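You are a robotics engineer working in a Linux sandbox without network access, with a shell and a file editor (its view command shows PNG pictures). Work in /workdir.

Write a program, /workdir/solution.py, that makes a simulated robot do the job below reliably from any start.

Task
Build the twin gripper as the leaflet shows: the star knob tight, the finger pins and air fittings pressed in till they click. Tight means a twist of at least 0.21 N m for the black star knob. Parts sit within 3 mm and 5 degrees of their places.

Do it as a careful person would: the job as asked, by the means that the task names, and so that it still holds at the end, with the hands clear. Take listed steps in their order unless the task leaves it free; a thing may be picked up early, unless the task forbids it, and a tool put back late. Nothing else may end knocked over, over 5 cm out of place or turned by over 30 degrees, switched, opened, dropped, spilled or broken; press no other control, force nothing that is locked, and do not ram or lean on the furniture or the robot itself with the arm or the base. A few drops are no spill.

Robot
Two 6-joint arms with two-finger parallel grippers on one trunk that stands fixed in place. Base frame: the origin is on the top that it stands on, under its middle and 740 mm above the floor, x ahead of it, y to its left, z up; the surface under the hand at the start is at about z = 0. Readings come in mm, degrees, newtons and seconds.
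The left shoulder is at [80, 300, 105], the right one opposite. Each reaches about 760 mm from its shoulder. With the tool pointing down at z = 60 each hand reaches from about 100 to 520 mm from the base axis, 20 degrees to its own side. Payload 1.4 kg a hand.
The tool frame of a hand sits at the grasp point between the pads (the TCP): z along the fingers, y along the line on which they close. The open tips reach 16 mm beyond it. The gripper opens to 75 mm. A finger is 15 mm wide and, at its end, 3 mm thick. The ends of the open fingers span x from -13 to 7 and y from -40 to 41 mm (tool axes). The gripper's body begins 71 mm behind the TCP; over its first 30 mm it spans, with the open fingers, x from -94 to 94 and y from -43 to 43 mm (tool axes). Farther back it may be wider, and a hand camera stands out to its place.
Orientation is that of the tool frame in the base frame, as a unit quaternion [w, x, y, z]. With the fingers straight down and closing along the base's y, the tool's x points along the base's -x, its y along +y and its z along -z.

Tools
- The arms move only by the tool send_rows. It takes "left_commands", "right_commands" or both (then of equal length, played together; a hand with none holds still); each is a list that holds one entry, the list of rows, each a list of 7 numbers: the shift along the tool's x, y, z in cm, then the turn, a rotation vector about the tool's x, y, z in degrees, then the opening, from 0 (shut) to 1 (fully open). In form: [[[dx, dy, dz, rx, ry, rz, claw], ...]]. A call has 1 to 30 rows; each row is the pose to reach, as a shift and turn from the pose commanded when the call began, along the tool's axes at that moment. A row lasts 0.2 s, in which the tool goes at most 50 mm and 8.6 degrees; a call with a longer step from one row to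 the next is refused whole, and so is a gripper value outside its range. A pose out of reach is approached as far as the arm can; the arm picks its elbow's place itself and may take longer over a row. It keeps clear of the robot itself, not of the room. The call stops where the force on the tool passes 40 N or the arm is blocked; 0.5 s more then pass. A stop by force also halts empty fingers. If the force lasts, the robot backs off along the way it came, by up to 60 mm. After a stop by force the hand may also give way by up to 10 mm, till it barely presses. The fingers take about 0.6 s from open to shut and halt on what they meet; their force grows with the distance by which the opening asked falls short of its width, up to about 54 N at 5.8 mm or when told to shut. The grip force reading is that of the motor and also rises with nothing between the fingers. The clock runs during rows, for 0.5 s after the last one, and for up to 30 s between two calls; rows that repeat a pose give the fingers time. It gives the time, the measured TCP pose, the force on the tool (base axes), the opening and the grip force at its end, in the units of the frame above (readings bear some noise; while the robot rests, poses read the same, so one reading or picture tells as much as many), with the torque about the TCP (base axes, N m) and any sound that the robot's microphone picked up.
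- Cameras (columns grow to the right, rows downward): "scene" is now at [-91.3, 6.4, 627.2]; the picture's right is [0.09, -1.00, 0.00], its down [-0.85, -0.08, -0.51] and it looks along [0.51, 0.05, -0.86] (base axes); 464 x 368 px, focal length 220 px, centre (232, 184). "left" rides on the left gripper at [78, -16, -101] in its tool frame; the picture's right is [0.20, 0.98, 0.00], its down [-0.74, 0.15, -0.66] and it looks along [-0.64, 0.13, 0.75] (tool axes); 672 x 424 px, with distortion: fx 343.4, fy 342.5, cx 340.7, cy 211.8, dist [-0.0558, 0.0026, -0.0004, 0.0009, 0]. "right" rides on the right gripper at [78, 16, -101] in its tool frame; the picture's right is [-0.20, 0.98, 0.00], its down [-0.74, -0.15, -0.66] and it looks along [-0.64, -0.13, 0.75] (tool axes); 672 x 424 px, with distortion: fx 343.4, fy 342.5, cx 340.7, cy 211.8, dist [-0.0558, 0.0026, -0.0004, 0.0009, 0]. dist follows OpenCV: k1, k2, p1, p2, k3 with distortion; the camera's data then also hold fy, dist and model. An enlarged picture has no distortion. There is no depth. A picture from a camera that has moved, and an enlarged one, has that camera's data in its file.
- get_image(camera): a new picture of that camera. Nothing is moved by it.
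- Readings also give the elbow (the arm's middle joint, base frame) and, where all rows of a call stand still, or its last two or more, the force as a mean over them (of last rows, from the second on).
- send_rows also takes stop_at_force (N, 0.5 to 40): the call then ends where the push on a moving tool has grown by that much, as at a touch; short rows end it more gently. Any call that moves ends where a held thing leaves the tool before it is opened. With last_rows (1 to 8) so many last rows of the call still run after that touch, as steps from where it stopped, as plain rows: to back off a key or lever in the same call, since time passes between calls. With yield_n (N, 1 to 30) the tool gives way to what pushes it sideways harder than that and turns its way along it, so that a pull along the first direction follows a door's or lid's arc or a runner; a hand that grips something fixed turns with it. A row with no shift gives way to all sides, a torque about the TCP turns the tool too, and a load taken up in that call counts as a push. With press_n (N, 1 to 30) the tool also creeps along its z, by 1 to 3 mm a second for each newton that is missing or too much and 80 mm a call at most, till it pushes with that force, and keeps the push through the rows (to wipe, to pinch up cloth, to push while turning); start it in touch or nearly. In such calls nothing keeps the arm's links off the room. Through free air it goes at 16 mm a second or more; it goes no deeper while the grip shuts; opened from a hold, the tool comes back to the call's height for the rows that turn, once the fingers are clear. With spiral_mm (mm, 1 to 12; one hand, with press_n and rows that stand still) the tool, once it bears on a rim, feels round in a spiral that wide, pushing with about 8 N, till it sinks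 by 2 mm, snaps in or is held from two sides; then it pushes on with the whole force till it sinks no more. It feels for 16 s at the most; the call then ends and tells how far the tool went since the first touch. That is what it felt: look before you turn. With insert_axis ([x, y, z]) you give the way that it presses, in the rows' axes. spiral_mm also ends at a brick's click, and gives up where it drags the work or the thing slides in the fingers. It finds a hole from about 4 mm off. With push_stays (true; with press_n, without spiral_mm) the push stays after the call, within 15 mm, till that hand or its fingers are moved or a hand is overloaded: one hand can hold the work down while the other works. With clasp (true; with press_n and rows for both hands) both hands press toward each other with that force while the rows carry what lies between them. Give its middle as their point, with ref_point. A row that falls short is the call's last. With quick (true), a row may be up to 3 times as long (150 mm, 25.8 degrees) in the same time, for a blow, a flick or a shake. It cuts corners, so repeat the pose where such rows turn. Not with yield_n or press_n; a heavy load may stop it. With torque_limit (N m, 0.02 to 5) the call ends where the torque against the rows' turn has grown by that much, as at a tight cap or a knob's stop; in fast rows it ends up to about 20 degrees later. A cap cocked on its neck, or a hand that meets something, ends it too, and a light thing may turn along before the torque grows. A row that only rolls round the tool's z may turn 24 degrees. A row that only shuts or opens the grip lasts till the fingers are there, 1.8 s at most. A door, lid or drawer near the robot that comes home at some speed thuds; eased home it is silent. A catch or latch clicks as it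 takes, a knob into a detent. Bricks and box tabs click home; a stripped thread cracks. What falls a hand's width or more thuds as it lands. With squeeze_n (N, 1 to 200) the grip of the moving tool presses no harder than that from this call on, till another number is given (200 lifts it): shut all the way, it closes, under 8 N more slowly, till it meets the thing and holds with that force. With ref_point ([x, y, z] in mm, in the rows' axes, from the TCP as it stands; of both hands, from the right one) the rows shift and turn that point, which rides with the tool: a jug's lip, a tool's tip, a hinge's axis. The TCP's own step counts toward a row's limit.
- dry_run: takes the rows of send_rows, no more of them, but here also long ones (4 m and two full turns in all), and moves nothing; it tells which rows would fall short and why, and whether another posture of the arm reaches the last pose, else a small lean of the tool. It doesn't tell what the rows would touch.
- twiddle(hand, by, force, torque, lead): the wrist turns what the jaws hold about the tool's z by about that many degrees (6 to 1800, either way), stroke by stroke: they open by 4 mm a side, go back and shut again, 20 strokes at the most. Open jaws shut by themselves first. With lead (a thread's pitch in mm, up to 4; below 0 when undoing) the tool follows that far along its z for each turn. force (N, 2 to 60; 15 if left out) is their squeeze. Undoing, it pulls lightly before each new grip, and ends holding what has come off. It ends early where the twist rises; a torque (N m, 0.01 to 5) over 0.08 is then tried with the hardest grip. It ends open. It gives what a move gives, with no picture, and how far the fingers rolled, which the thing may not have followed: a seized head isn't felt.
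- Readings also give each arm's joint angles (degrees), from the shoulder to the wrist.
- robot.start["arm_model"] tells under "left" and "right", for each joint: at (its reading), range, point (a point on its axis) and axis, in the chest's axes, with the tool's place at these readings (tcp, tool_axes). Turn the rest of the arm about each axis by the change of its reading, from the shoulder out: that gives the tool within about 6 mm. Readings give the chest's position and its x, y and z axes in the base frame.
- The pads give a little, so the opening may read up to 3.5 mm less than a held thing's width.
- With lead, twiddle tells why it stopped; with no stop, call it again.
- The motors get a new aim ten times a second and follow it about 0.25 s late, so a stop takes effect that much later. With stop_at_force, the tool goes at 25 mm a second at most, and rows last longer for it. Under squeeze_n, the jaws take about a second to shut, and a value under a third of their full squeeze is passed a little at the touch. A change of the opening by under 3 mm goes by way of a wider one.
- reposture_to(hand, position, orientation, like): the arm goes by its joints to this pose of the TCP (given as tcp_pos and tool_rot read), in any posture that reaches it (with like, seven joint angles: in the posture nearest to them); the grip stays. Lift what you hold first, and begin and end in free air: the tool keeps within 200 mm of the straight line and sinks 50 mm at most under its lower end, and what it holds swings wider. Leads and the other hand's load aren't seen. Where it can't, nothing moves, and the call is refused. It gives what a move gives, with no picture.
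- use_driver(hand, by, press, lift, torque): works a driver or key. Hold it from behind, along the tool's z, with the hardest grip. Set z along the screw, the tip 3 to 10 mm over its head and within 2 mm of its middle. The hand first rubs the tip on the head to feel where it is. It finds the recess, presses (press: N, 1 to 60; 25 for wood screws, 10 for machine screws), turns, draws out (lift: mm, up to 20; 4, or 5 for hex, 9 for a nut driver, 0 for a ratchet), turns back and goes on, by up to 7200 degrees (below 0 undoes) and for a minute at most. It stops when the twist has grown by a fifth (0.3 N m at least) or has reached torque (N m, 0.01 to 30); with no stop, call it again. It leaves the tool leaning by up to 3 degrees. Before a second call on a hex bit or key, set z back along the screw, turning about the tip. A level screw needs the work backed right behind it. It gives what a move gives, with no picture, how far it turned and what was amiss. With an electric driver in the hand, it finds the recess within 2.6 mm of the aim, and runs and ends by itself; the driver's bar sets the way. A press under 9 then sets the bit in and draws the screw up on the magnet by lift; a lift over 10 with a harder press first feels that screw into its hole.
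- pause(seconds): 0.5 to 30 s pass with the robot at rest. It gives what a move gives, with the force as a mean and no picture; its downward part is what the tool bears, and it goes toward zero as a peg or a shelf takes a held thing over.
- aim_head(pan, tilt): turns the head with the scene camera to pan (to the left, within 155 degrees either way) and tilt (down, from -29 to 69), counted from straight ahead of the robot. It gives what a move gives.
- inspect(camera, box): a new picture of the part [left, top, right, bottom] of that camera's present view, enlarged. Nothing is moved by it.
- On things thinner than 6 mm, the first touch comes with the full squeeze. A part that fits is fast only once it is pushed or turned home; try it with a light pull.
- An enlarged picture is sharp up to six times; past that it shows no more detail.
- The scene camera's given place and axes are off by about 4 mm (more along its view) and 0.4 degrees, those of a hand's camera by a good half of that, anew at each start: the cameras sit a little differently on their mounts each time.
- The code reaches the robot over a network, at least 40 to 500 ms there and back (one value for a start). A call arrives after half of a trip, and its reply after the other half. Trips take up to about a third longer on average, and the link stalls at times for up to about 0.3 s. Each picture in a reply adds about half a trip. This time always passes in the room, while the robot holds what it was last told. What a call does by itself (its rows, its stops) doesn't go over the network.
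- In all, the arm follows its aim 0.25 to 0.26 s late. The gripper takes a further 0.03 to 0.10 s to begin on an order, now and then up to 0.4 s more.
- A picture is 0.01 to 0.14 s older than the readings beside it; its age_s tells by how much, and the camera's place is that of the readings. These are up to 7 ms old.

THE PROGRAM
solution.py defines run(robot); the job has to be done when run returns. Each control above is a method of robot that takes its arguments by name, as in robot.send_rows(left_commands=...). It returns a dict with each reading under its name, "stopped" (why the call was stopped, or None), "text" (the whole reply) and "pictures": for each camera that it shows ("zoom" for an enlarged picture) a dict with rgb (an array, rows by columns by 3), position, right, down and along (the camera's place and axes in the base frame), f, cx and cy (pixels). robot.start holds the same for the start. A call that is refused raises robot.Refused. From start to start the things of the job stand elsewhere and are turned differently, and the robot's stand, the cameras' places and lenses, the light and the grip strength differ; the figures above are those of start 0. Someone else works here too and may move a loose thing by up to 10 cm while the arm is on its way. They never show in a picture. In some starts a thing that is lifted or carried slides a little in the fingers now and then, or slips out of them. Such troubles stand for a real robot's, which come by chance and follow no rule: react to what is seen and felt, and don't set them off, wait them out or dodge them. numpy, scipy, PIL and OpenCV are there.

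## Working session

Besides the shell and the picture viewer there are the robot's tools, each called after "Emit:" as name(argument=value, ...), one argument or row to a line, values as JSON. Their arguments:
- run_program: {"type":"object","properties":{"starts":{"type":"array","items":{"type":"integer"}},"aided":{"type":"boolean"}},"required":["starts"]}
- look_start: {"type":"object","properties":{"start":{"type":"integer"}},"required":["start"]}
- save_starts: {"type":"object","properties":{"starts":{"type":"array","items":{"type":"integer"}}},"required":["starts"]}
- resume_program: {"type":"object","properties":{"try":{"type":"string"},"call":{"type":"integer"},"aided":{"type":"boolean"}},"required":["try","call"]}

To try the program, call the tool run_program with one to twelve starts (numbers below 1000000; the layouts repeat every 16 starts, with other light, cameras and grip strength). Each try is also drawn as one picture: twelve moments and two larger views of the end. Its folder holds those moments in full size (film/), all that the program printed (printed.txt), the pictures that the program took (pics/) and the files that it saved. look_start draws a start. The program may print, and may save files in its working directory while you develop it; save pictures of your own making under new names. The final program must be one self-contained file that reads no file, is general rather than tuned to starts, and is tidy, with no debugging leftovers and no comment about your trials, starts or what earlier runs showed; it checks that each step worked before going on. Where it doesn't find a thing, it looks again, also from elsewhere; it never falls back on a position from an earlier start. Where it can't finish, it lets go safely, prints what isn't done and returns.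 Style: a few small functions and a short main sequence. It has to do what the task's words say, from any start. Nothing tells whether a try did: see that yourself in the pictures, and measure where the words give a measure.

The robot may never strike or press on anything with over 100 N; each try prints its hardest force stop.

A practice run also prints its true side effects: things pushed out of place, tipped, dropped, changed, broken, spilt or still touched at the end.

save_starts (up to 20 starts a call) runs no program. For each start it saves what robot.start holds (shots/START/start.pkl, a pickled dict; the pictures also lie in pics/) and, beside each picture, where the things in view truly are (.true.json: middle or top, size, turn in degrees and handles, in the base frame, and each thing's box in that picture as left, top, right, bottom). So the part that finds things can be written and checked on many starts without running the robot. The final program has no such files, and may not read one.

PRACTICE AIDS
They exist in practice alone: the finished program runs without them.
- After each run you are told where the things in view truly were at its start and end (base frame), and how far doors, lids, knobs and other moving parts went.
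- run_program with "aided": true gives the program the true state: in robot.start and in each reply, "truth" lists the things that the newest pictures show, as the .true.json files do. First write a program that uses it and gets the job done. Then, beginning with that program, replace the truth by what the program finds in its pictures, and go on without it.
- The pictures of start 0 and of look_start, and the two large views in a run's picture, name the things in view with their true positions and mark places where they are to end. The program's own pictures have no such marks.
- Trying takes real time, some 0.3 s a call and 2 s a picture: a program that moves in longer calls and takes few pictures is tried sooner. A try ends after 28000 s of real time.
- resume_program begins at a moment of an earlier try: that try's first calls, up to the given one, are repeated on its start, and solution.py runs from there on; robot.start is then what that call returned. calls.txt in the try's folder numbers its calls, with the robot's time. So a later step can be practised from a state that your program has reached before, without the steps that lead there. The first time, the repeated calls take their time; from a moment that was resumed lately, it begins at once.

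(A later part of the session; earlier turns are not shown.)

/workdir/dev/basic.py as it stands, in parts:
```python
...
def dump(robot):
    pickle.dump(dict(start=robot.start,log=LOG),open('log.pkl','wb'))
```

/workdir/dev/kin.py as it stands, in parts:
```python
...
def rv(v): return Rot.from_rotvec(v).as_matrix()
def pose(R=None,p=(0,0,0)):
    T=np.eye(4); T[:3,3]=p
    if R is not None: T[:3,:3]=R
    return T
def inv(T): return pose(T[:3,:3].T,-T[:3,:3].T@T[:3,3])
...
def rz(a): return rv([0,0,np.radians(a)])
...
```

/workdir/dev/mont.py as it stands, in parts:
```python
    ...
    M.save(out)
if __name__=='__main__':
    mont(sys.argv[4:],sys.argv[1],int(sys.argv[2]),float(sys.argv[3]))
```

View /workdir/pics/a.png

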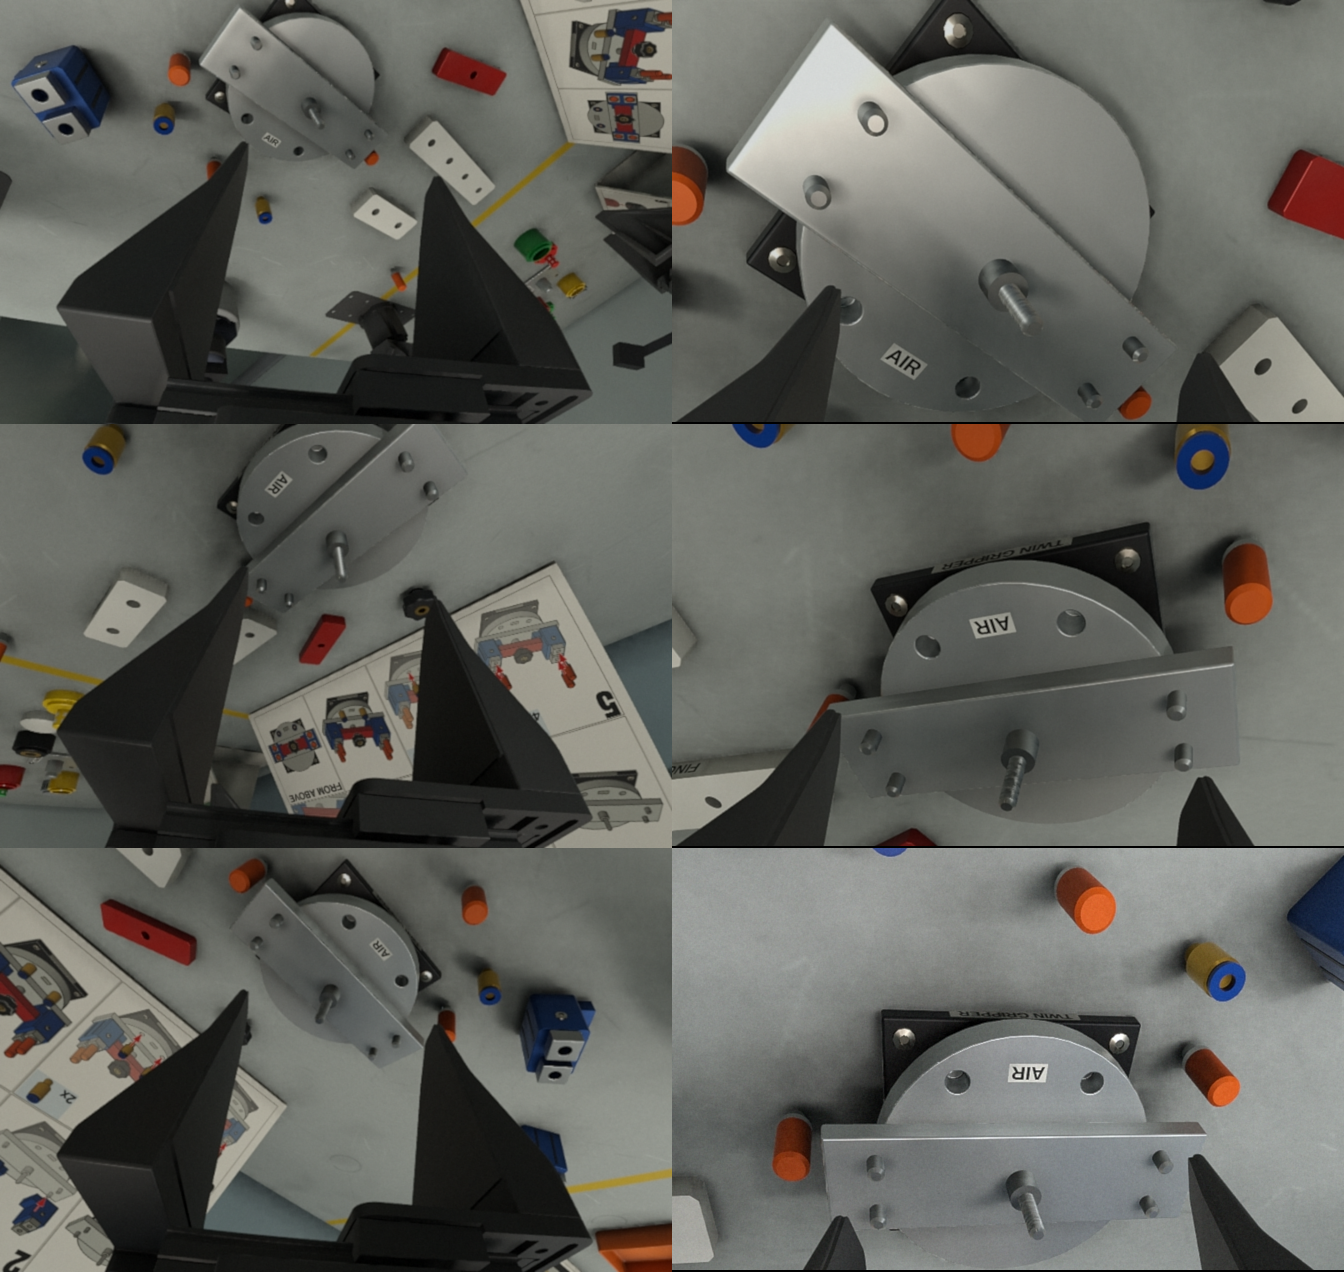

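View /workdir/pics/b.png

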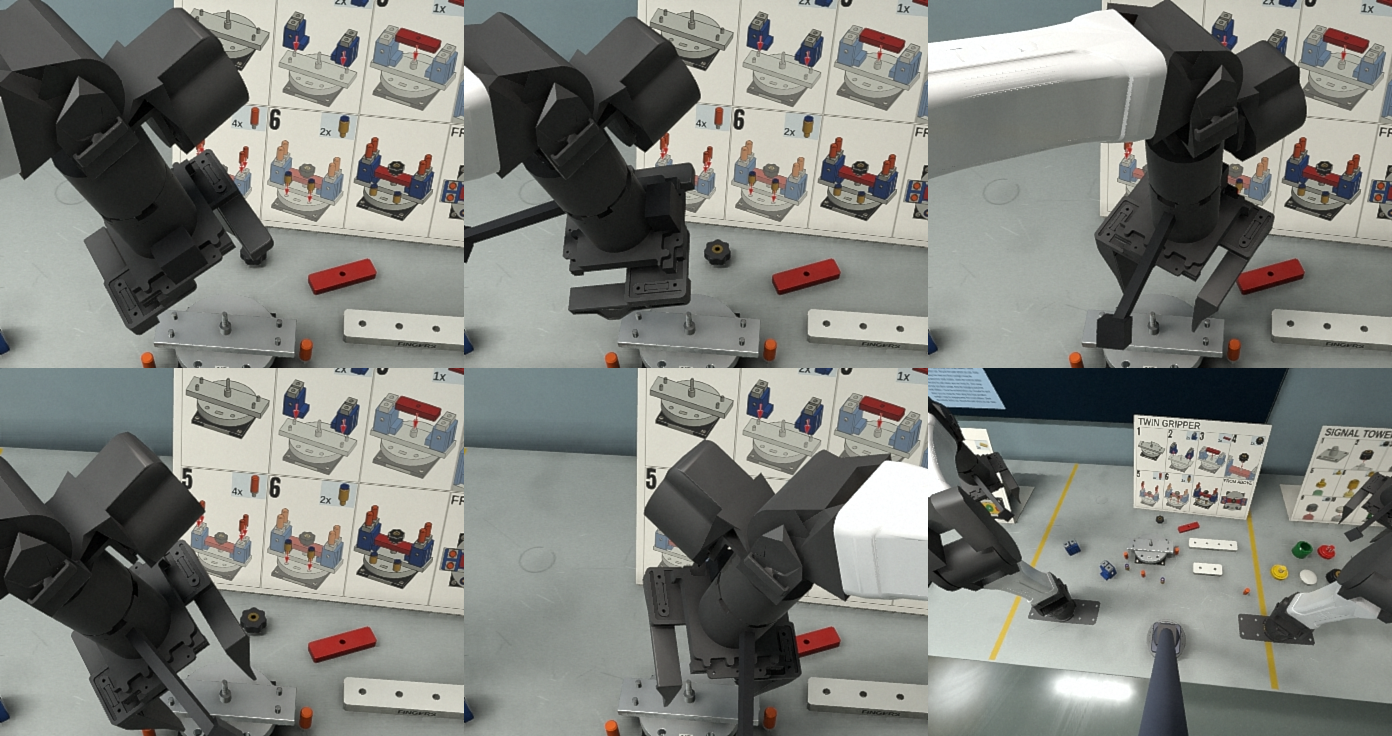

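```bash
cd /workdir; python3 - <<'E'
import pickle,numpy as np
from PIL import Image
L=pickle.load(open('runs/004_start16/log.pkl','rb'))['log']
d={l['tag']:l for l in L}
M=Image.new('RGB',(1344,848*2))
for k,t in enumerate(['left9z','right9z']):
    M.paste(Image.fromarray(d[t]['pic']['rgb']).resize((1344,848),Image.BICUBIC),(0,k*848))
M.save('pics/a.png')
E
```

```text
(no output)
```

View /workdir/pics/a.png

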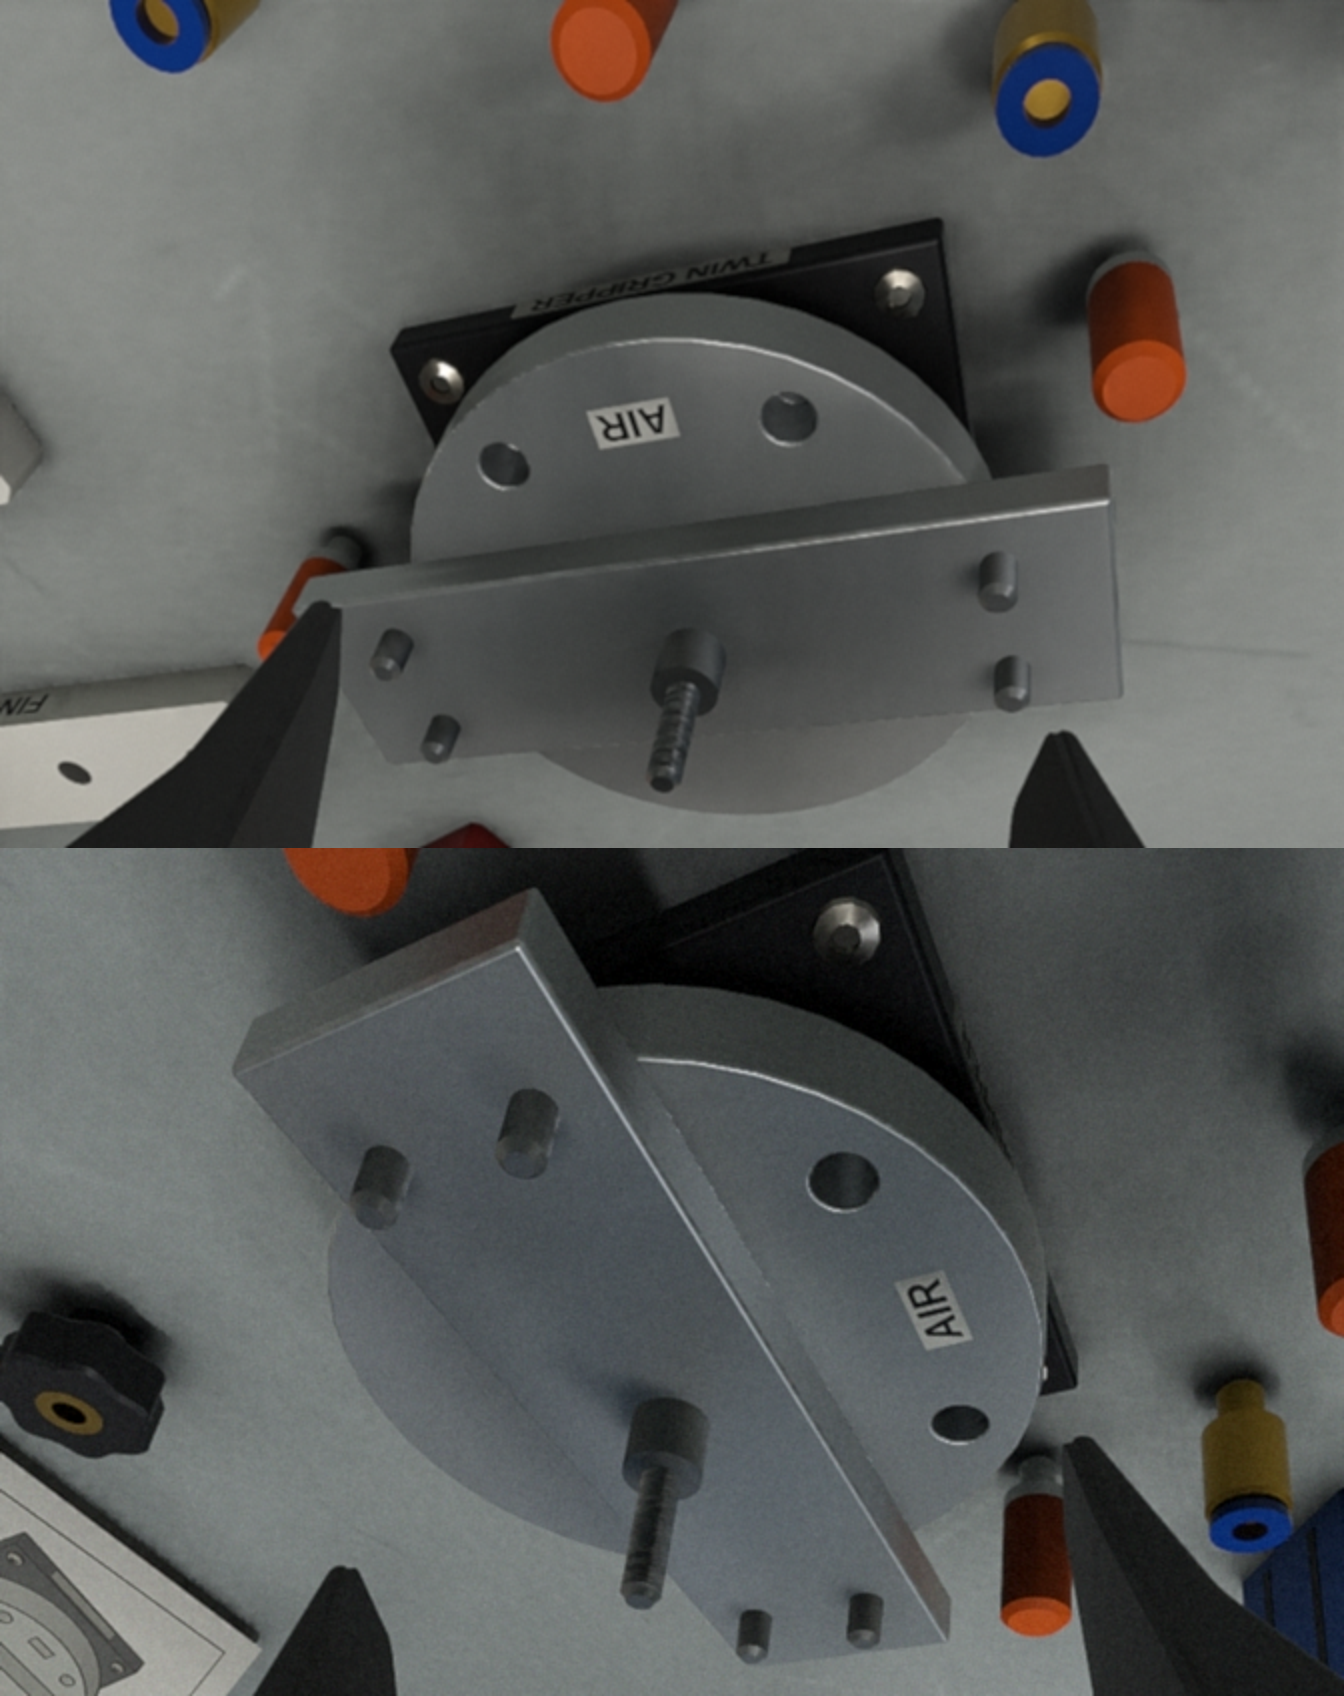

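```bash
cd /workdir; cat > dev/ba0.py <<'E'
import sys; sys.path.insert(0,'dev')
from kin import *
import pickle,json
from scipy.optimize import least_squares
L=pickle.load(open('runs/004_start16/log.pkl','rb'))['log']; d={l['tag']:l for l in L}
cams=[d['left9z']['pic'],d['right9z']['pic'],json.load(open('runs/002_start0/pics/006_zoom.json'))]
G=dict(x=282,y=69,yaw=0,pw=20,pl=72,pt=35,pb=25,dx=11,dy=55,dt=43,st=70,ct=47,hx=-33,hy=25,hz=25,bw=50,bt=8,sx=41,sz=9,lx=-36,lw=5,ll=7)
def P(g,n):
    k,*a=n
    if k=='W': return np.array(a,float)
    p={'pt':lambda:(a[0]*g['pw'],a[1]*g['pl'],g['pt']),'pb':lambda:(a[0]*g['pw'],a[1]*g['pl'],g['pb']),'dt':lambda:(a[0]*g['dx'],a[1]*g['dy'],g['dt']),
     'st':lambda:(0,0,g['st']),'ct':lambda:(0,0,g['ct']),'h':lambda:(g['hx'],a[0]*g['hy'],g['hz']),'bt':lambda:(a[0]*g['bw'],a[1]*g['bw'],g['bt']),'bb':lambda:(a[0]*g['bw'],a[1]*g['bw'],0),
     's':lambda:(a[0]*g['sx'],a[1]*g['sx'],g['sz']),'l':lambda:(g['lx']+a[0]*g['lw'],a[1]*g['ll'],g['hz'])}[k]()
    return rz(g['yaw'])@p+[g['x'],g['y'],0]
O=[{('pt',-1,1):(1109,501),('pb',-1,1):(1107,465),('pt',1,1):(1122,696),('pt',1,-1):(392,764),('pb',-1,-1):(312,578),('dt',-1,1):(998,597),('dt',1,1):(1012,697),('dt',-1,-1):(385,667),('dt',1,-1):(436,750),('st',):(663,782),('ct',):(685,685),('h',1):(789,419),('h',-1):(504,466),('l',-1,-1):(586,412),('l',-1,1):(669,396),('l',1,1):(680,435),('l',1,-1):(599,451),('bt',-1,1):(944,236),('bb',-1,1):(941,218),('bt',-1,-1):(390,349),('bb',-1,-1):(402,328),('s',-1,1):(900,292),('s',-1,-1):(441,382),('W',244,148,37):(1140,386),('W',206,138,30):(1047,101),('W',185,84,37):(600,48)},
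{('pt',-1,-1):(519,946),('pb',-1,-1):(535,888),('pt',1,-1):(233,1071),('pb',1,-1):(251,1019),('pt',-1,1):(947,1640),('pb',-1,1):(950,1604),('dt',-1,-1):(520,1160),('dt',1,-1):(376,1210),('dt',-1,1):(863,1636),('dt',1,1):(753,1651),('st',):(641,1595),('ct',):(660,1465),('h',-1):(843,1181),('h',1):(960,1424),('l',1,-1):(894,1283),('l',-1,-1):(943,1269),('l',-1,1):(973,1338),('l',1,1):(926,1350),('s',-1,-1):(846,931),('bt',-1,1):(1077,1386),('W',244,148,37):(1035,1616),('W',206,138,30):(1249,1531),('W',409,53,20):(69,1412)},
{('pt',-1,1):(188,186),('pb',-1,1):(192,201),('pt',-1,-1):(601,217),('pb',-1,-1):(598,231),('pt',1,-1):(605,121),('pt',1,1):(205,92),('dt',-1,1):(237,154),('dt',1,1):(247,103),('dt',-1,-1):(551,177),('dt',1,-1):(556,125),('st',):(394,102),('ct',):(397,143),('h',1):(316,251),('h',-1):(459,262),('bt',-1,1):(250,310),('bt',-1,-1):(528,331),('bb',-1,1):(252,319),('bb',-1,-1):(526,339),('W',244,148,37):(168,231),('W',185,84,37):(326,397),('W',275,-15,37):(635,193),('W',206,138,30):(178,339),('W',169,23,30):(504,463),('s',-1,1):(273,293),('s',-1,-1):(505,313)}]
sc=[2,2,1.6];off=[0,848,0]
K=list(G)
def res(x):
    g=dict(zip(K,x)); out=[]
    for i,(c,o) in enumerate(zip(cams,O)):
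        v=x[len(K)+6*i:][:6]
        R=rv(v[:3]/100)@np.array([c['right'],c['down'],c['along']]).T; p=np.array(c['position'])+v[3:]
        for n,(u,w) in o.items():
            q=R.T@(P(g,n)-p); out+=[c['f']*q[0]/q[2]+c['cx']-u/sc[i],c['f']*q[1]/q[2]+c['cy']-(w-off[i])/sc[i]]
        out+=list(v*( [1,1,1,.2,.2,.2] if i==2 else 0.01))
    return np.array(out)
r=least_squares(res,np.r_[list(G.values()),np.zeros(18)],loss='soft_l1')
print({k:round(float(v),2) for k,v in zip(K,r.x)}); print(r.x[len(K):].reshape(3,6).round(2)); print(r.fun.std(),np.abs(r.fun).max())
print({k:v for k,v in cams[0].items() if k!='rgb'})
E
python3 dev/ba0.py
```

```text
{'x': 281.07, 'y': 70.24, 'yaw': 0.38, 'pw': 20.51, 'pl': 72.86, 'pt': 41.39, 'pb': 31.9, 'dx': 10.8, 'dy': 55.14, 'dt': 49.5, 'st': 73.17, 'ct': 49.91, 'hx': -37.31, 'hy': 25.24, 'hz': 32.03, 'bw': 49.88, 'bt': 6.89, 'sx': 42.41, 'sz': 7.6, 'lx': -41.14, 'lw': 3.54, 'll': 7.11}
[[-2.01 -4.81 -0.35 -8.5  -5.88 -5.31]
 [ 0.14 -1.52 -3.5  -5.98  0.68 -2.62]
 [ 0.11 -0.05 -0.1  -7.74 -0.97 11.56]]
0.7587524581621237 3.456455806673773
{'position': array([144.2, 147.8, 223.5]), 'right': array([ 0.2585,  0.9531, -0.1577]), 'down': array([ 0.6889, -0.0675,  0.7217]), 'along': array([ 0.6772, -0.2952, -0.6741]), 'f': 657.1, 'cx': 346.2, 'cy': 421.8, 'age_s': 0.101}
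```

```bash
cd /workdir; cat > dev/vis0.py <<'E'
import cv2
import numpy as np
from kin import *
# solids: ('box', x0,x1,y0,y1,z0,z1) ('rod', x,y,r0,r1,z0,z1); marks: ('ring', x,y,r,z) ('line', p, q)
def move(T,P): return P@T[:3,:3].T+T[:3,3]
class View:
    def __init__(s,pic):
        rgb=pic['rgb']; s.f=pic['f']; s.c=np.array([pic['cx'],pic['cy']])-0.5
        if 'dist' in pic:
            K=np.array([[s.f,0,s.c[0]],[0,pic['fy'],s.c[1]],[0,0,1]]);K2=K.copy();K2[1,1]=s.f
            rgb=cv2.undistort(rgb,K,np.array(pic['dist']),None,K2)
        s.rgb=rgb; s.h,s.w=rgb.shape[:2]
        s.T=pose(Rot.from_matrix(np.array([pic['right'],pic['down'],pic['along']]).T).as_matrix(),pic['position'])
        s.img=cv2.GaussianBlur(rgb.astype(np.float32),(0,0),0.7)
        s._maps=None
    def px(s,P): return P[...,:2]/P[...,2:]*s.f+s.c
    def maps(s):
        if s._maps is None:
            g=cv2.GaussianBlur(np.sqrt(s.img+10),(0,0),1.2)
            gx,gy=(cv2.Sobel(g,cv2.CV_32F,*d,scale=1/8) for d in((1,0),(0,1)))
            xx,xy,yy=((a*b).mean(2) for a,b in((gx,gx),(gx,gy),(gy,gy)))
            out=[]
            for a in np.arange(12)*np.pi/12:
                m=np.sqrt(np.maximum(cv2.blur((xx-yy)*np.cos(2*a)+2*xy*np.sin(2*a)-0.5*(xx+yy),(3,3)),0)).astype(np.float32)
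                m=cv2.resize(m/(m+0.05),None,fx=.5,fy=.5,interpolation=cv2.INTER_AREA)
                m=cv2.GaussianBlur(m,(0,0),0.8)
                out.append(m-cv2.blur(m,(15,15)))
            s._maps=np.array(out)
        return s._maps
def hidden(solids,eye,P):
    D=eye-P; D/=np.linalg.norm(D,axis=1)[:,None]; D[np.abs(D)<1e-9]=1e-9
    out=np.zeros(len(P),bool); e=0.05
    for k,*a in solids:
        if k=='box':
            t=(np.array(a).reshape(3,2).T[:,None]+np.array([e,-e])[:,None,None]-P)/D
            lo,hi=t.min(0).max(1),t.max(0).min(1)
        elif k=='rod':
            x,y,r0,r1,z0,z1=a
            t=(np.array([[z0+e],[z1-e]])-P[:,2])/D[:,2]
            q=P[:,:2]-[x,y]; A=(D[:,:2]**2).sum(1); B=(q*D[:,:2]).sum(1)
            disc=B*B-A*((q*q).sum(1)-(min(r0,r1)-e)**2); w=np.sqrt(np.maximum(disc,0))
            lo,hi=np.maximum(t.min(0),(-B-w)/A),np.minimum(t.max(0),(-B+w)/A)
        else: continue
        out|=hi>np.maximum(lo,0)+1e-6
    return out
def edges(parts,eye,step,counts=None):
    P=[];Tn=[];I=[];N=[]
    def n_of(l):
        n=counts[len(N)] if counts else max(1,int(round(l/step))); N.append(n); return (np.arange(n)+.5)/n
    def line(p,q):
        p,q=np.array(p,float),np.array(q,float); u=n_of(np.linalg.norm(q-p)); P.append(p+np.outer(u,q-p)); Tn.append(np.tile((q-p)/np.linalg.norm(q-p),(len(u),1))); I.append(np.full(len(u),i))
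    def ring(x,y,r,z):
        a=n_of(2*np.pi*r)*2*np.pi; c,s=np.cos(a),np.sin(a)
        P.append(np.c_[x+r*c,y+r*s,z+0*a]); Tn.append(np.c_[-s,c,0*a]); I.append(np.full(len(a),i))
    for i,(k,*a) in enumerate(parts):
        if k=='box':
            B=np.array(a).reshape(3,2)
            for ax in range(3):
                for u in(0,1):
                    for v in(0,1):
                        p=np.zeros(3);p[(ax+1)%3]=B[(ax+1)%3,u];p[(ax+2)%3]=B[(ax+2)%3,v];q=p.copy();p[ax],q[ax]=B[ax];line(p,q)
        elif k=='rod':
            x,y,r0,r1,z0,z1=a; ring(x,y,r0,z0); ring(x,y,r1,z1)
            d=eye[:2]-[x,y]; b=np.arctan2(d[1],d[0]); h=np.arccos(min(r0/np.linalg.norm(d),1))
            for t in(b-h,b+h):
                c,s=np.cos(t),np.sin(t); line((x+r0*c,y+r0*s,z0),(x+r1*c,y+r1*s,z1))
        elif k=='ring': ring(*a)
        elif k=='line': line(*a)
    return np.vstack(P),np.vstack(Tn),np.concatenate(I),N
def samples(v,parts,T,spacing=5):
    eye=inv(T)[:3,3]
    P,Tn,I,N=edges(parts,eye,spacing*np.linalg.norm(eye)/v.f)
    ok=~hidden(parts,eye,P)
    return P,Tn,ok,N,I
def normals(v,T,P,Tn):
    u=v.px(move(T,P)); t=v.px(move(T,P+0.1*Tn))-u; t/=np.linalg.norm(t,axis=1)[:,None]+1e-9
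    return u,np.c_[-t[:,1],t[:,0]]
def slide(v,T,P,Tn,reach):
    M=v.maps(); u,n=normals(v,T,P,Tn); r=int(reach/2)
    b=np.round(np.arctan2(n[:,1],n[:,0])/np.pi*12).astype(int)%12; u=np.round((u-.5)/2).astype(int)
    S=np.zeros((2*r+1,2*r+1),np.float32); H,W=M.shape[1:]
    for (x,y),k in zip(u,b):
        x0,x1,y0,y1=max(x-r,0),min(x+r+1,W),max(y-r,0),min(y+r+1,H)
        if x1>x0 and y1>y0: S[y0-y+r:y1-y+r,x0-x+r:x1-x+r]+=M[k,y0:y1,x0:x1]
    y,x=np.unravel_index(S.argmax(),S.shape)
    return S.max()/len(u),2.0*np.array([x-r,y-r])
def coarse(v,parts,T,reach,rolls=(-6,-3,0,3,6),scales=(0.95,1,1.05)):
    P,Tn,ok,_,_=samples(v,parts,T,6); P,Tn=P[ok],Tn[ok]; mid=P.mean(0)
    for it in range(2):
        c=move(T,mid); d=c/np.linalg.norm(c); best=(-9,)
        for a in rolls:
            for s in scales:
                U=pose(None,c*(s-1))@pose(rv(d*np.radians(a)))@T
                sc,sh=slide(v,U,P,Tn,reach)
                if sc>best[0]: best=(sc,sh,U)
        sc,sh,U=best
        e=np.r_[(v.px(c)+sh-v.c)/v.f,1]; e/=np.linalg.norm(e)
        T=pose(rv(np.cross(d,e)))@U
        reach=12; rolls=np.array(rolls)/2; scales=1+(np.array(scales)-1)/2
    return sc,T
def measure(v,u,n,sig):
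    W=int(2.5*sig+2); k=np.arange(-W,W+1,dtype=np.float32); t=np.c_[n[:,1],-n[:,0]]
    prof=0
    for a in(-2,-1,0,1,2):
        g=(u[:,None]+k[None,:,None]*n[:,None]+a*t[:,None]).astype(np.float32)
        prof=prof+cv2.remap(v.img,g,None,cv2.INTER_LINEAR,borderMode=cv2.BORDER_REPLICATE)/5
    g=np.sqrt(((prof[:,2:]-prof[:,:-2])**2).mean(2))/2
    a,b,c=g[:,:-2],g[:,1:-1],g[:,2:]; kk=k[2:-2]
    st=b/(b+3)
    sc=np.where((b>=a)&(b>c),st*np.exp(-.5*(kk/sig)**2),0); j=sc.argmax(1); i=np.arange(len(u))
    a,b,c=a[i,j],b[i,j],c[i,j]
    d=kk[j]+np.clip(.5*(a-c)/(a-2*b+c-1e-6),-.5,.5)
    inside=(u>4).all(1)&(u<[v.w-5,v.h-6]).all(1)
    return d,np.where((sc.max(1)>0)&inside,st[i,j]**2,0)
def refine(v,parts,T,sigs=(4,3,2,1.5,1.2,1,1),spacing=4):
    for sig in sigs:
        P,Tn,ok,N,I=samples(v,parts,T,spacing); p,t=P[ok],Tn[ok]
        u,n=normals(v,T,p,t); d,w=measure(v,u,n,sig); goal=u+n*d[:,None]
        for it in range(3):
            Q=move(T,p); r=((goal-v.px(Q))*n).sum(1); c=Q.mean(0)
            g=np.c_[n,-(n*Q[:,:2]).sum(1)/Q[:,2]]*v.f/Q[:,2:]
            J=np.c_[np.cross(Q-c,g),g]; ww=w/(1+(r/(.6*sig))**2)**2
            x=np.linalg.solve(J.T@(J*ww[:,None])+1e-3*np.eye(6),J.T@(ww*r))
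            R=rv(x[:3]); T=pose(R,c-R@c+x[3:])@T
    return T,dict(P=P,ok=ok,N=N,I=I[ok],goal=goal,n=n,w=w,r=r,q=ww.sum()/max(1,(w>0).sum()),u=u)
def draw(v,parts,T,scale=2,im=None):
    if im is None: im=cv2.resize(v.rgb,None,fx=scale,fy=scale,interpolation=cv2.INTER_CUBIC)
    P,Tn,ok,_,_=samples(v,parts,T,3)
    for x,y in (v.px(move(T,P[ok]))+.5)*scale-.5: cv2.circle(im,(int(x*16),int(y*16)),10,(0,255,0),-1,cv2.LINE_AA,4)
    return im
E
cat > dev/fitfix.py <<'E'
import sys; sys.path.insert(0,'dev')
from vis0 import *
import pickle,time
from PIL import Image
G=dict(pw=20.5,pl=73,pt=42,pb=32,dx=11,dy=55,dr=2.5,dt=48.5,st=73,sr=3,cr=6,ct=50,hx=-37.3,hy=25,hr=4.1,R=50,db=20,bw=50,bt=7,lx=-41,lw=3.5,ll=7)
def fixture(g):
    g=type('g',(),g)
    p=[('box',-g.pw,g.pw,-g.pl,g.pl,g.pb,g.pt),('rod',0,0,g.R,g.R,g.db,g.pb),('box',-g.bw,g.bw,-g.bw,g.bw,0,g.bt),('rod',0,0,g.cr,g.cr,g.pt,g.ct),('rod',0,0,g.sr,g.sr,g.ct,g.st)]
    p+=[('rod',a*g.dx,b*g.dy,g.dr,g.dr,g.pt,g.dt) for a in(-1,1) for b in(-1,1)]+[('ring',g.hx,b*g.hy,g.hr,g.pb) for b in(-1,1)]
    c=[(g.lx+a*g.lw,b*g.ll,g.pb) for a,b in((-1,-1),(-1,1),(1,1),(1,-1))]
    return p+[('line',c[i-1],c[i]) for i in range(4)]
def geo(build,G,views,fixed=(),it=4,prior=0.05,spacing=4):
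    K=[k for k in G if k not in fixed]
    for _ in range(it):
        H=np.eye(len(K))*prior; b=np.zeros(len(K))
        for e in views:
            v=e['v']; e['T'],m=refine(v,build(G),e['T'],(2,1.5,1,1),spacing); T=e['T']; e['q']=m['q']
            eye=inv(T)[:3,3]; P=edges(build(G),eye,1,m['N'])[0][m['ok']]; Q=move(T,P); n=m['n']; u=v.px(Q)
            r=((m['goal']-u)*n).sum(1); w=m['w']/(1+(r/1.0)**2)**2
            Jg=np.array([((v.px(move(T,edges(build({**G,k:G[k]+.01}),eye,1,m['N'])[0][m['ok']]))-u)*n).sum(1)/.01 for k in K]).T
            g=np.c_[n,-(n*Q[:,:2]).sum(1)/Q[:,2]]*v.f/Q[:,2:]; Jp=np.c_[np.cross(Q-Q.mean(0),g),g]
            A=np.linalg.solve(Jp.T@(Jp*w[:,None])+1e-6*np.eye(6),(Jp*w[:,None]).T@np.c_[Jg,r]); X=np.c_[Jg,r]-Jp@A
            H+=X[:,:-1].T@(X[:,:-1]*w[:,None]); b+=X[:,:-1].T@(w*X[:,-1])
        for k,d in zip(K,np.linalg.solve(H,b)): G[k]+=d
        print({k:round(float(x),2) for k,x in G.items()})
if __name__=='__main__':
    F=pose(rz(.38),[281,70.2,0]); views=[]
    for st in(0,16):
        for l in pickle.load(open(f'runs/004_start{st}/log.pkl','rb'))['log']:
            if l['cam']=='scene' and l['tag']!='fix': continue
            v=View(l['pic']); t=time.time()
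            sc,T=coarse(v,fixture(G),inv(v.T)@F,v.f*.13); T,m=refine(v,fixture(G),T); v._maps=None
            W=F@inv(T); dr=Rot.from_matrix(W[:3,:3]@v.T[:3,:3].T).as_rotvec(degrees=True)
            views.append(dict(v=v,T=T,st=st,l={k:x for k,x in l.items() if k!='pic'},q=m['q']))
            if st==0 and l['tag'][-1]!='z': print(st,l['tag'],round(sc,3),round(m['q'],2),(W[:3,3]-v.T[:3,3]).round(1),dr.round(1),round(time.time()-t,2))
    geo(fixture,G,[e for e in views if e['l']['tag'][-1] in'zx'],fixed=('dy',),it=6)
    for e in views: e['T'],m=refine(e['v'],fixture(G),e['T']); e['q']=m['q']
    Image.fromarray(np.vstack([draw(views[i]['v'],fixture(G),views[i]['T']) for i in (7,53)])).save('pics/a.png')
    pickle.dump([dict(T=e['T'],Tr=e['v'].T,st=e['st'],l=e['l'],q=e['q']) for e in views],open('dev/fixviews.pkl','wb'))
E
python3 dev/fitfix.py
```

```text
0 left0 0.176 0.19 [10.9 -3.1 -8.4] [-2.2  2.7  0.4] 0.16
0 left1 0.183 0.22 [-9.1 -5.9  4.6] [-1.4 -2.5  0.1] 0.15
0 left2 0.135 0.21 [-4.7 -6.3  0.2] [-1.6 -2.3 -0. ] 0.13
0 left3 0.137 0.16 [ -3.1   2.9 -18.6] [-5.6 -0.7  0.6] 0.12
0 left4 0.154 0.18 [-3.6 -6.9  1.8] [-0.7 -2.5 -0.4] 0.14
0 left5 0.137 0.18 [-4.1 -7.7  2.5] [-0.7 -1.9  0.2] 0.15
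0 left6 0.127 0.17 [ 3.  -8.3 -0.6] [-1.3  0.4  0.5] 0.15
0 left7 0.168 0.19 [-2.5 -8.2  1.9] [-0.5 -1.7  0. ] 0.15
0 left8 0.122 0.24 [-0.7 -5.8 -3.2] [-1.5 -1.1  0.1] 0.14
0 left9 0.183 0.22 [ 5.2 -6.6  0.6] [-1.2  0.1 -0.1] 0.14
0 left10 0.195 0.25 [ 1.9 -5.8  4.1] [-2.1 -0.1 -0.1] 0.14
0 left11 0.183 0.26 [ 4.  -6.9  7.1] [-1.8  0.5  0. ] 0.14
0 left12 0.158 0.25 [-1.  -4.6  5.8] [-1.2 -1.1 -0. ] 0.14
0 left13 0.18 0.22 [-2.3 -4.9  2.7] [-1.6 -1.7  0.1] 0.14
0 left14 0.127 0.12 [-1.5  4.2 -9.7] [-1.4 -1.5 -1.5] 0.17
0 left15 0.16 0.21 [-6.7 -4.9  1.8] [-1.6 -3.  -0.2] 0.15
0 right0 0.151 0.25 [0.  0.2 3.8] [ 1.6  0.  -1.1] 0.16
0 right1 0.167 0.13 [ 4.  -9.2  0.5] [4.4 0.7 1.1] 0.16
0 right2 0.165 0.25 [-3.6  6.3  2.6] [ 0.1  0.1 -1.8] 0.17
0 right3 0.173 0.26 [-0.5  8.   5.5] [-0.3  1.1 -1.8] 0.14
0 right4 0.184 0.22 [-11.8   3.8  -3.1] [ 0.2 -1.4 -1.8] 0.15
0 right5 0.178 0.23 [-8.4  4.9 -0. ] [-0.7 -0.8 -1.6] 0.14
0 right6 0.156 0.13 [10.7  0.3 -8.6] [1.5 1.2 1.4] 0.15
0 right7 0.153 0.23 [-8.   2.   3.2] [-1.2 -0.5 -1.6] 0.14
0 right8 0.178 0.23 [-7.1  7.   2. ] [-1.7 -0.2 -2.4] 0.14
0 right9 0.142 0.13 [3.8 3.1 2.1] [-0.8  2.6 -1. ] 0.17
0 right10 0.248 0.18 [-7.4  4.4  5.3] [-2.4 -1.9 -1.2] 0.16
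0 right11 0.229 0.21 [-4.9  4.   0.2] [-1.3 -0.8 -1.5] 0.15
0 right12 0.23 0.21 [-4.2  3.4 -7. ] [-0.4  0.  -1.6] 0.14
0 right13 0.257 0.32 [ 0.6 -9.3 -6.2] [ 1.1  0.7 -2.1] 0.14
0 right14 0.216 0.3 [ 3.4 -8.   2.4] [ 0.3 -0.5 -2.1] 0.16
0 right15 0.232 0.27 [-0.2 -7.7  2.2] [ 0.4 -0.4 -1.8] 0.16
0 fix 0.196 0.32 [ 1.8 -5.8 19.9] [0.3 0.9 0.2] 0.22
{'pw': 20.52, 'pl': 72.99, 'pt': 41.95, 'pb': 32.05, 'dx': 10.98, 'dy': 55.0, 'dr': 2.53, 'dt': 48.55, 'st': 73.05, 'sr': 2.97, 'cr': 6.0, 'ct': 49.97, 'hx': -37.28, 'hy': 25.03, 'hr': 4.19, 'R': 50.02, 'db': 20.19, 'bw': 49.99, 'bt': 7.08, 'lx': -40.92, 'lw': 3.53, 'll': 6.98}
{'pw': 20.53, 'pl': 72.96, 'pt': 41.89, 'pb': 32.05, 'dx': 10.97, 'dy': 55.0, 'dr': 2.56, 'dt': 48.57, 'st': 73.05, 'sr': 2.95, 'cr': 6.0, 'ct': 49.93, 'hx': -37.26, 'hy': 25.05, 'hr': 4.26, 'R': 50.04, 'db': 20.36, 'bw': 49.97, 'bt': 7.15, 'lx': -40.87, 'lw': 3.54, 'll': 6.96}
{'pw': 20.55, 'pl': 72.93, 'pt': 41.8, 'pb': 32.02, 'dx': 10.95, 'dy': 55.0, 'dr': 2.59, 'dt': 48.56, 'st': 73.01, 'sr': 2.94, 'cr': 5.99, 'ct': 49.87, 'hx': -37.22, 'hy': 25.06, 'hr': 4.31, 'R': 50.06, 'db': 20.53, 'bw': 49.95, 'bt': 7.21, 'lx': -40.83, 'lw': 3.55, 'll': 6.94}
{'pw': 20.55, 'pl': 72.88, 'pt': 41.74, 'pb': 32.0, 'dx': 10.94, 'dy': 55.0, 'dr': 2.61, 'dt': 48.57, 'st': 72.96, 'sr': 2.93, 'cr': 5.98, 'ct': 49.83, 'hx': -37.2, 'hy': 25.06, 'hr': 4.35, 'R': 50.1, 'db': 20.74, 'bw': 49.93, 'bt': 7.3, 'lx': -40.81, 'lw': 3.55, 'll': 6.92}
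{'pw': 20.56, 'pl': 72.84, 'pt': 41.69, 'pb': 31.97, 'dx': 10.94, 'dy': 55.0, 'dr': 2.64, 'dt': 48.59, 'st': 72.89, 'sr': 2.93, 'cr': 5.97, 'ct': 49.79, 'hx': -37.19, 'hy': 25.05, 'hr': 4.37, 'R': 50.15, 'db': 20.97, 'bw': 49.9, 'bt': 7.38, 'lx': -40.8, 'lw': 3.55, 'll': 6.9}
{'pw': 20.56, 'pl': 72.79, 'pt': 41.64, 'pb': 31.95, 'dx': 10.94, 'dy': 55.0, 'dr': 2.67, 'dt': 48.62, 'st': 72.81, 'sr': 2.92, 'cr': 5.97, 'ct': 49.74, 'hx': -37.18, 'hy': 25.04, 'hr': 4.38, 'R': 50.21, 'db': 21.26, 'bw': 49.85, 'bt': 7.47, 'lx': -40.78, 'lw': 3.54, 'll': 6.88}
```

View /workdir/pics/a.png

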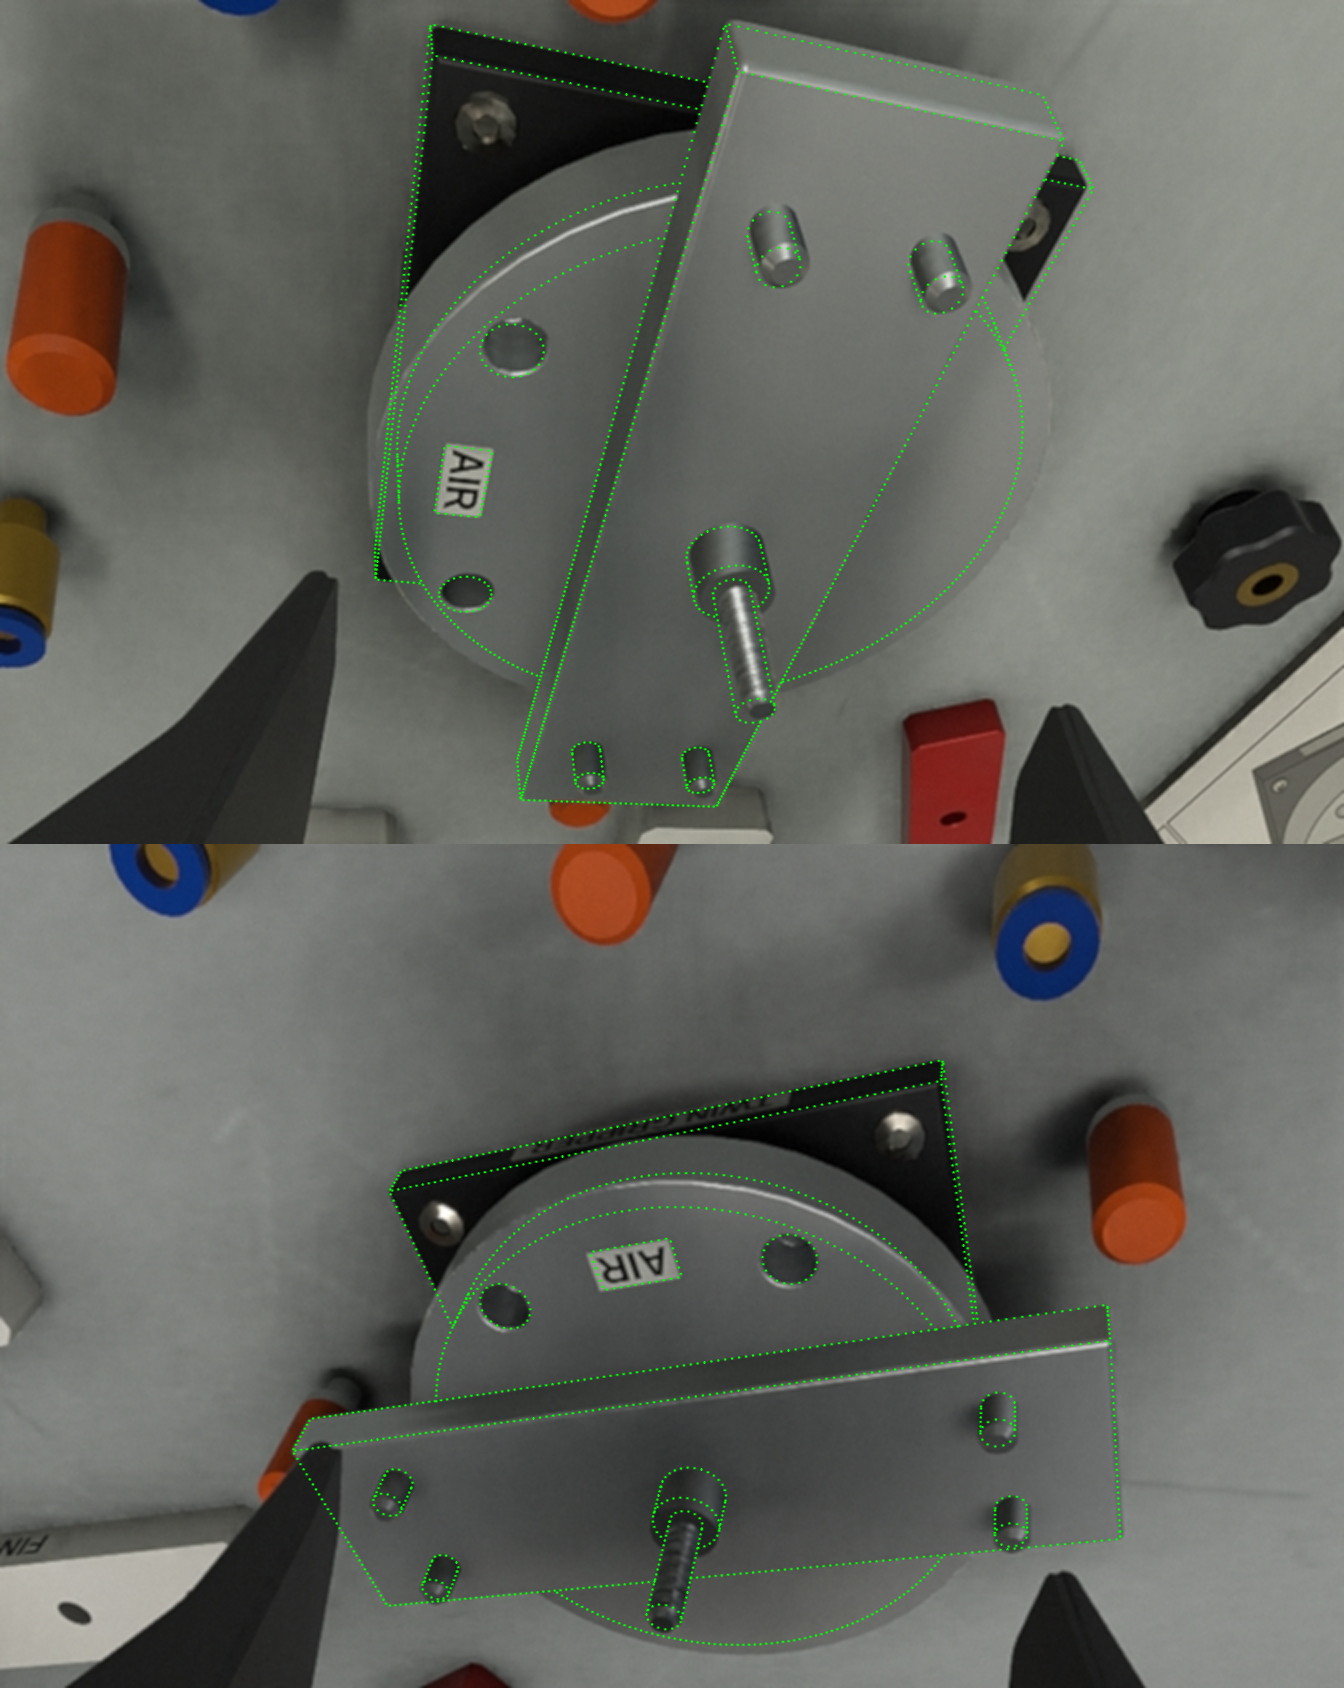

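```bash
cd /workdir; sed -i 's/^G=dict.*/G=dict(pw=21,pl=73,pt=42,pb=32,dx=11,dy=55,dr=3,dt=49,st=73,sr=3,cr=6,ct=50,hx=-37.3,hy=25,hr=4.3,R=55,db=20,bw=50,bt=8,lx=-41,lw=3.5,ll=7)/; s/it=6)/it=25)/; s/^        print({k:round/    print({k:round/; s/if st==0 and l/if st==99 and l/' dev/fitfix.py; python3 dev/fitfix.py
```

```text
{'pw': 20.68, 'pl': 72.55, 'pt': 41.42, 'pb': 31.48, 'dx': 10.98, 'dy': 55.0, 'dr': 2.96, 'dt': 49.35, 'st': 71.86, 'sr': 2.92, 'cr': 5.97, 'ct': 48.99, 'hx': -37.07, 'hy': 24.96, 'hr': 4.37, 'R': 54.73, 'db': 17.88, 'bw': 49.46, 'bt': 7.68, 'lx': -40.76, 'lw': 3.54, 'll': 7.03}
```

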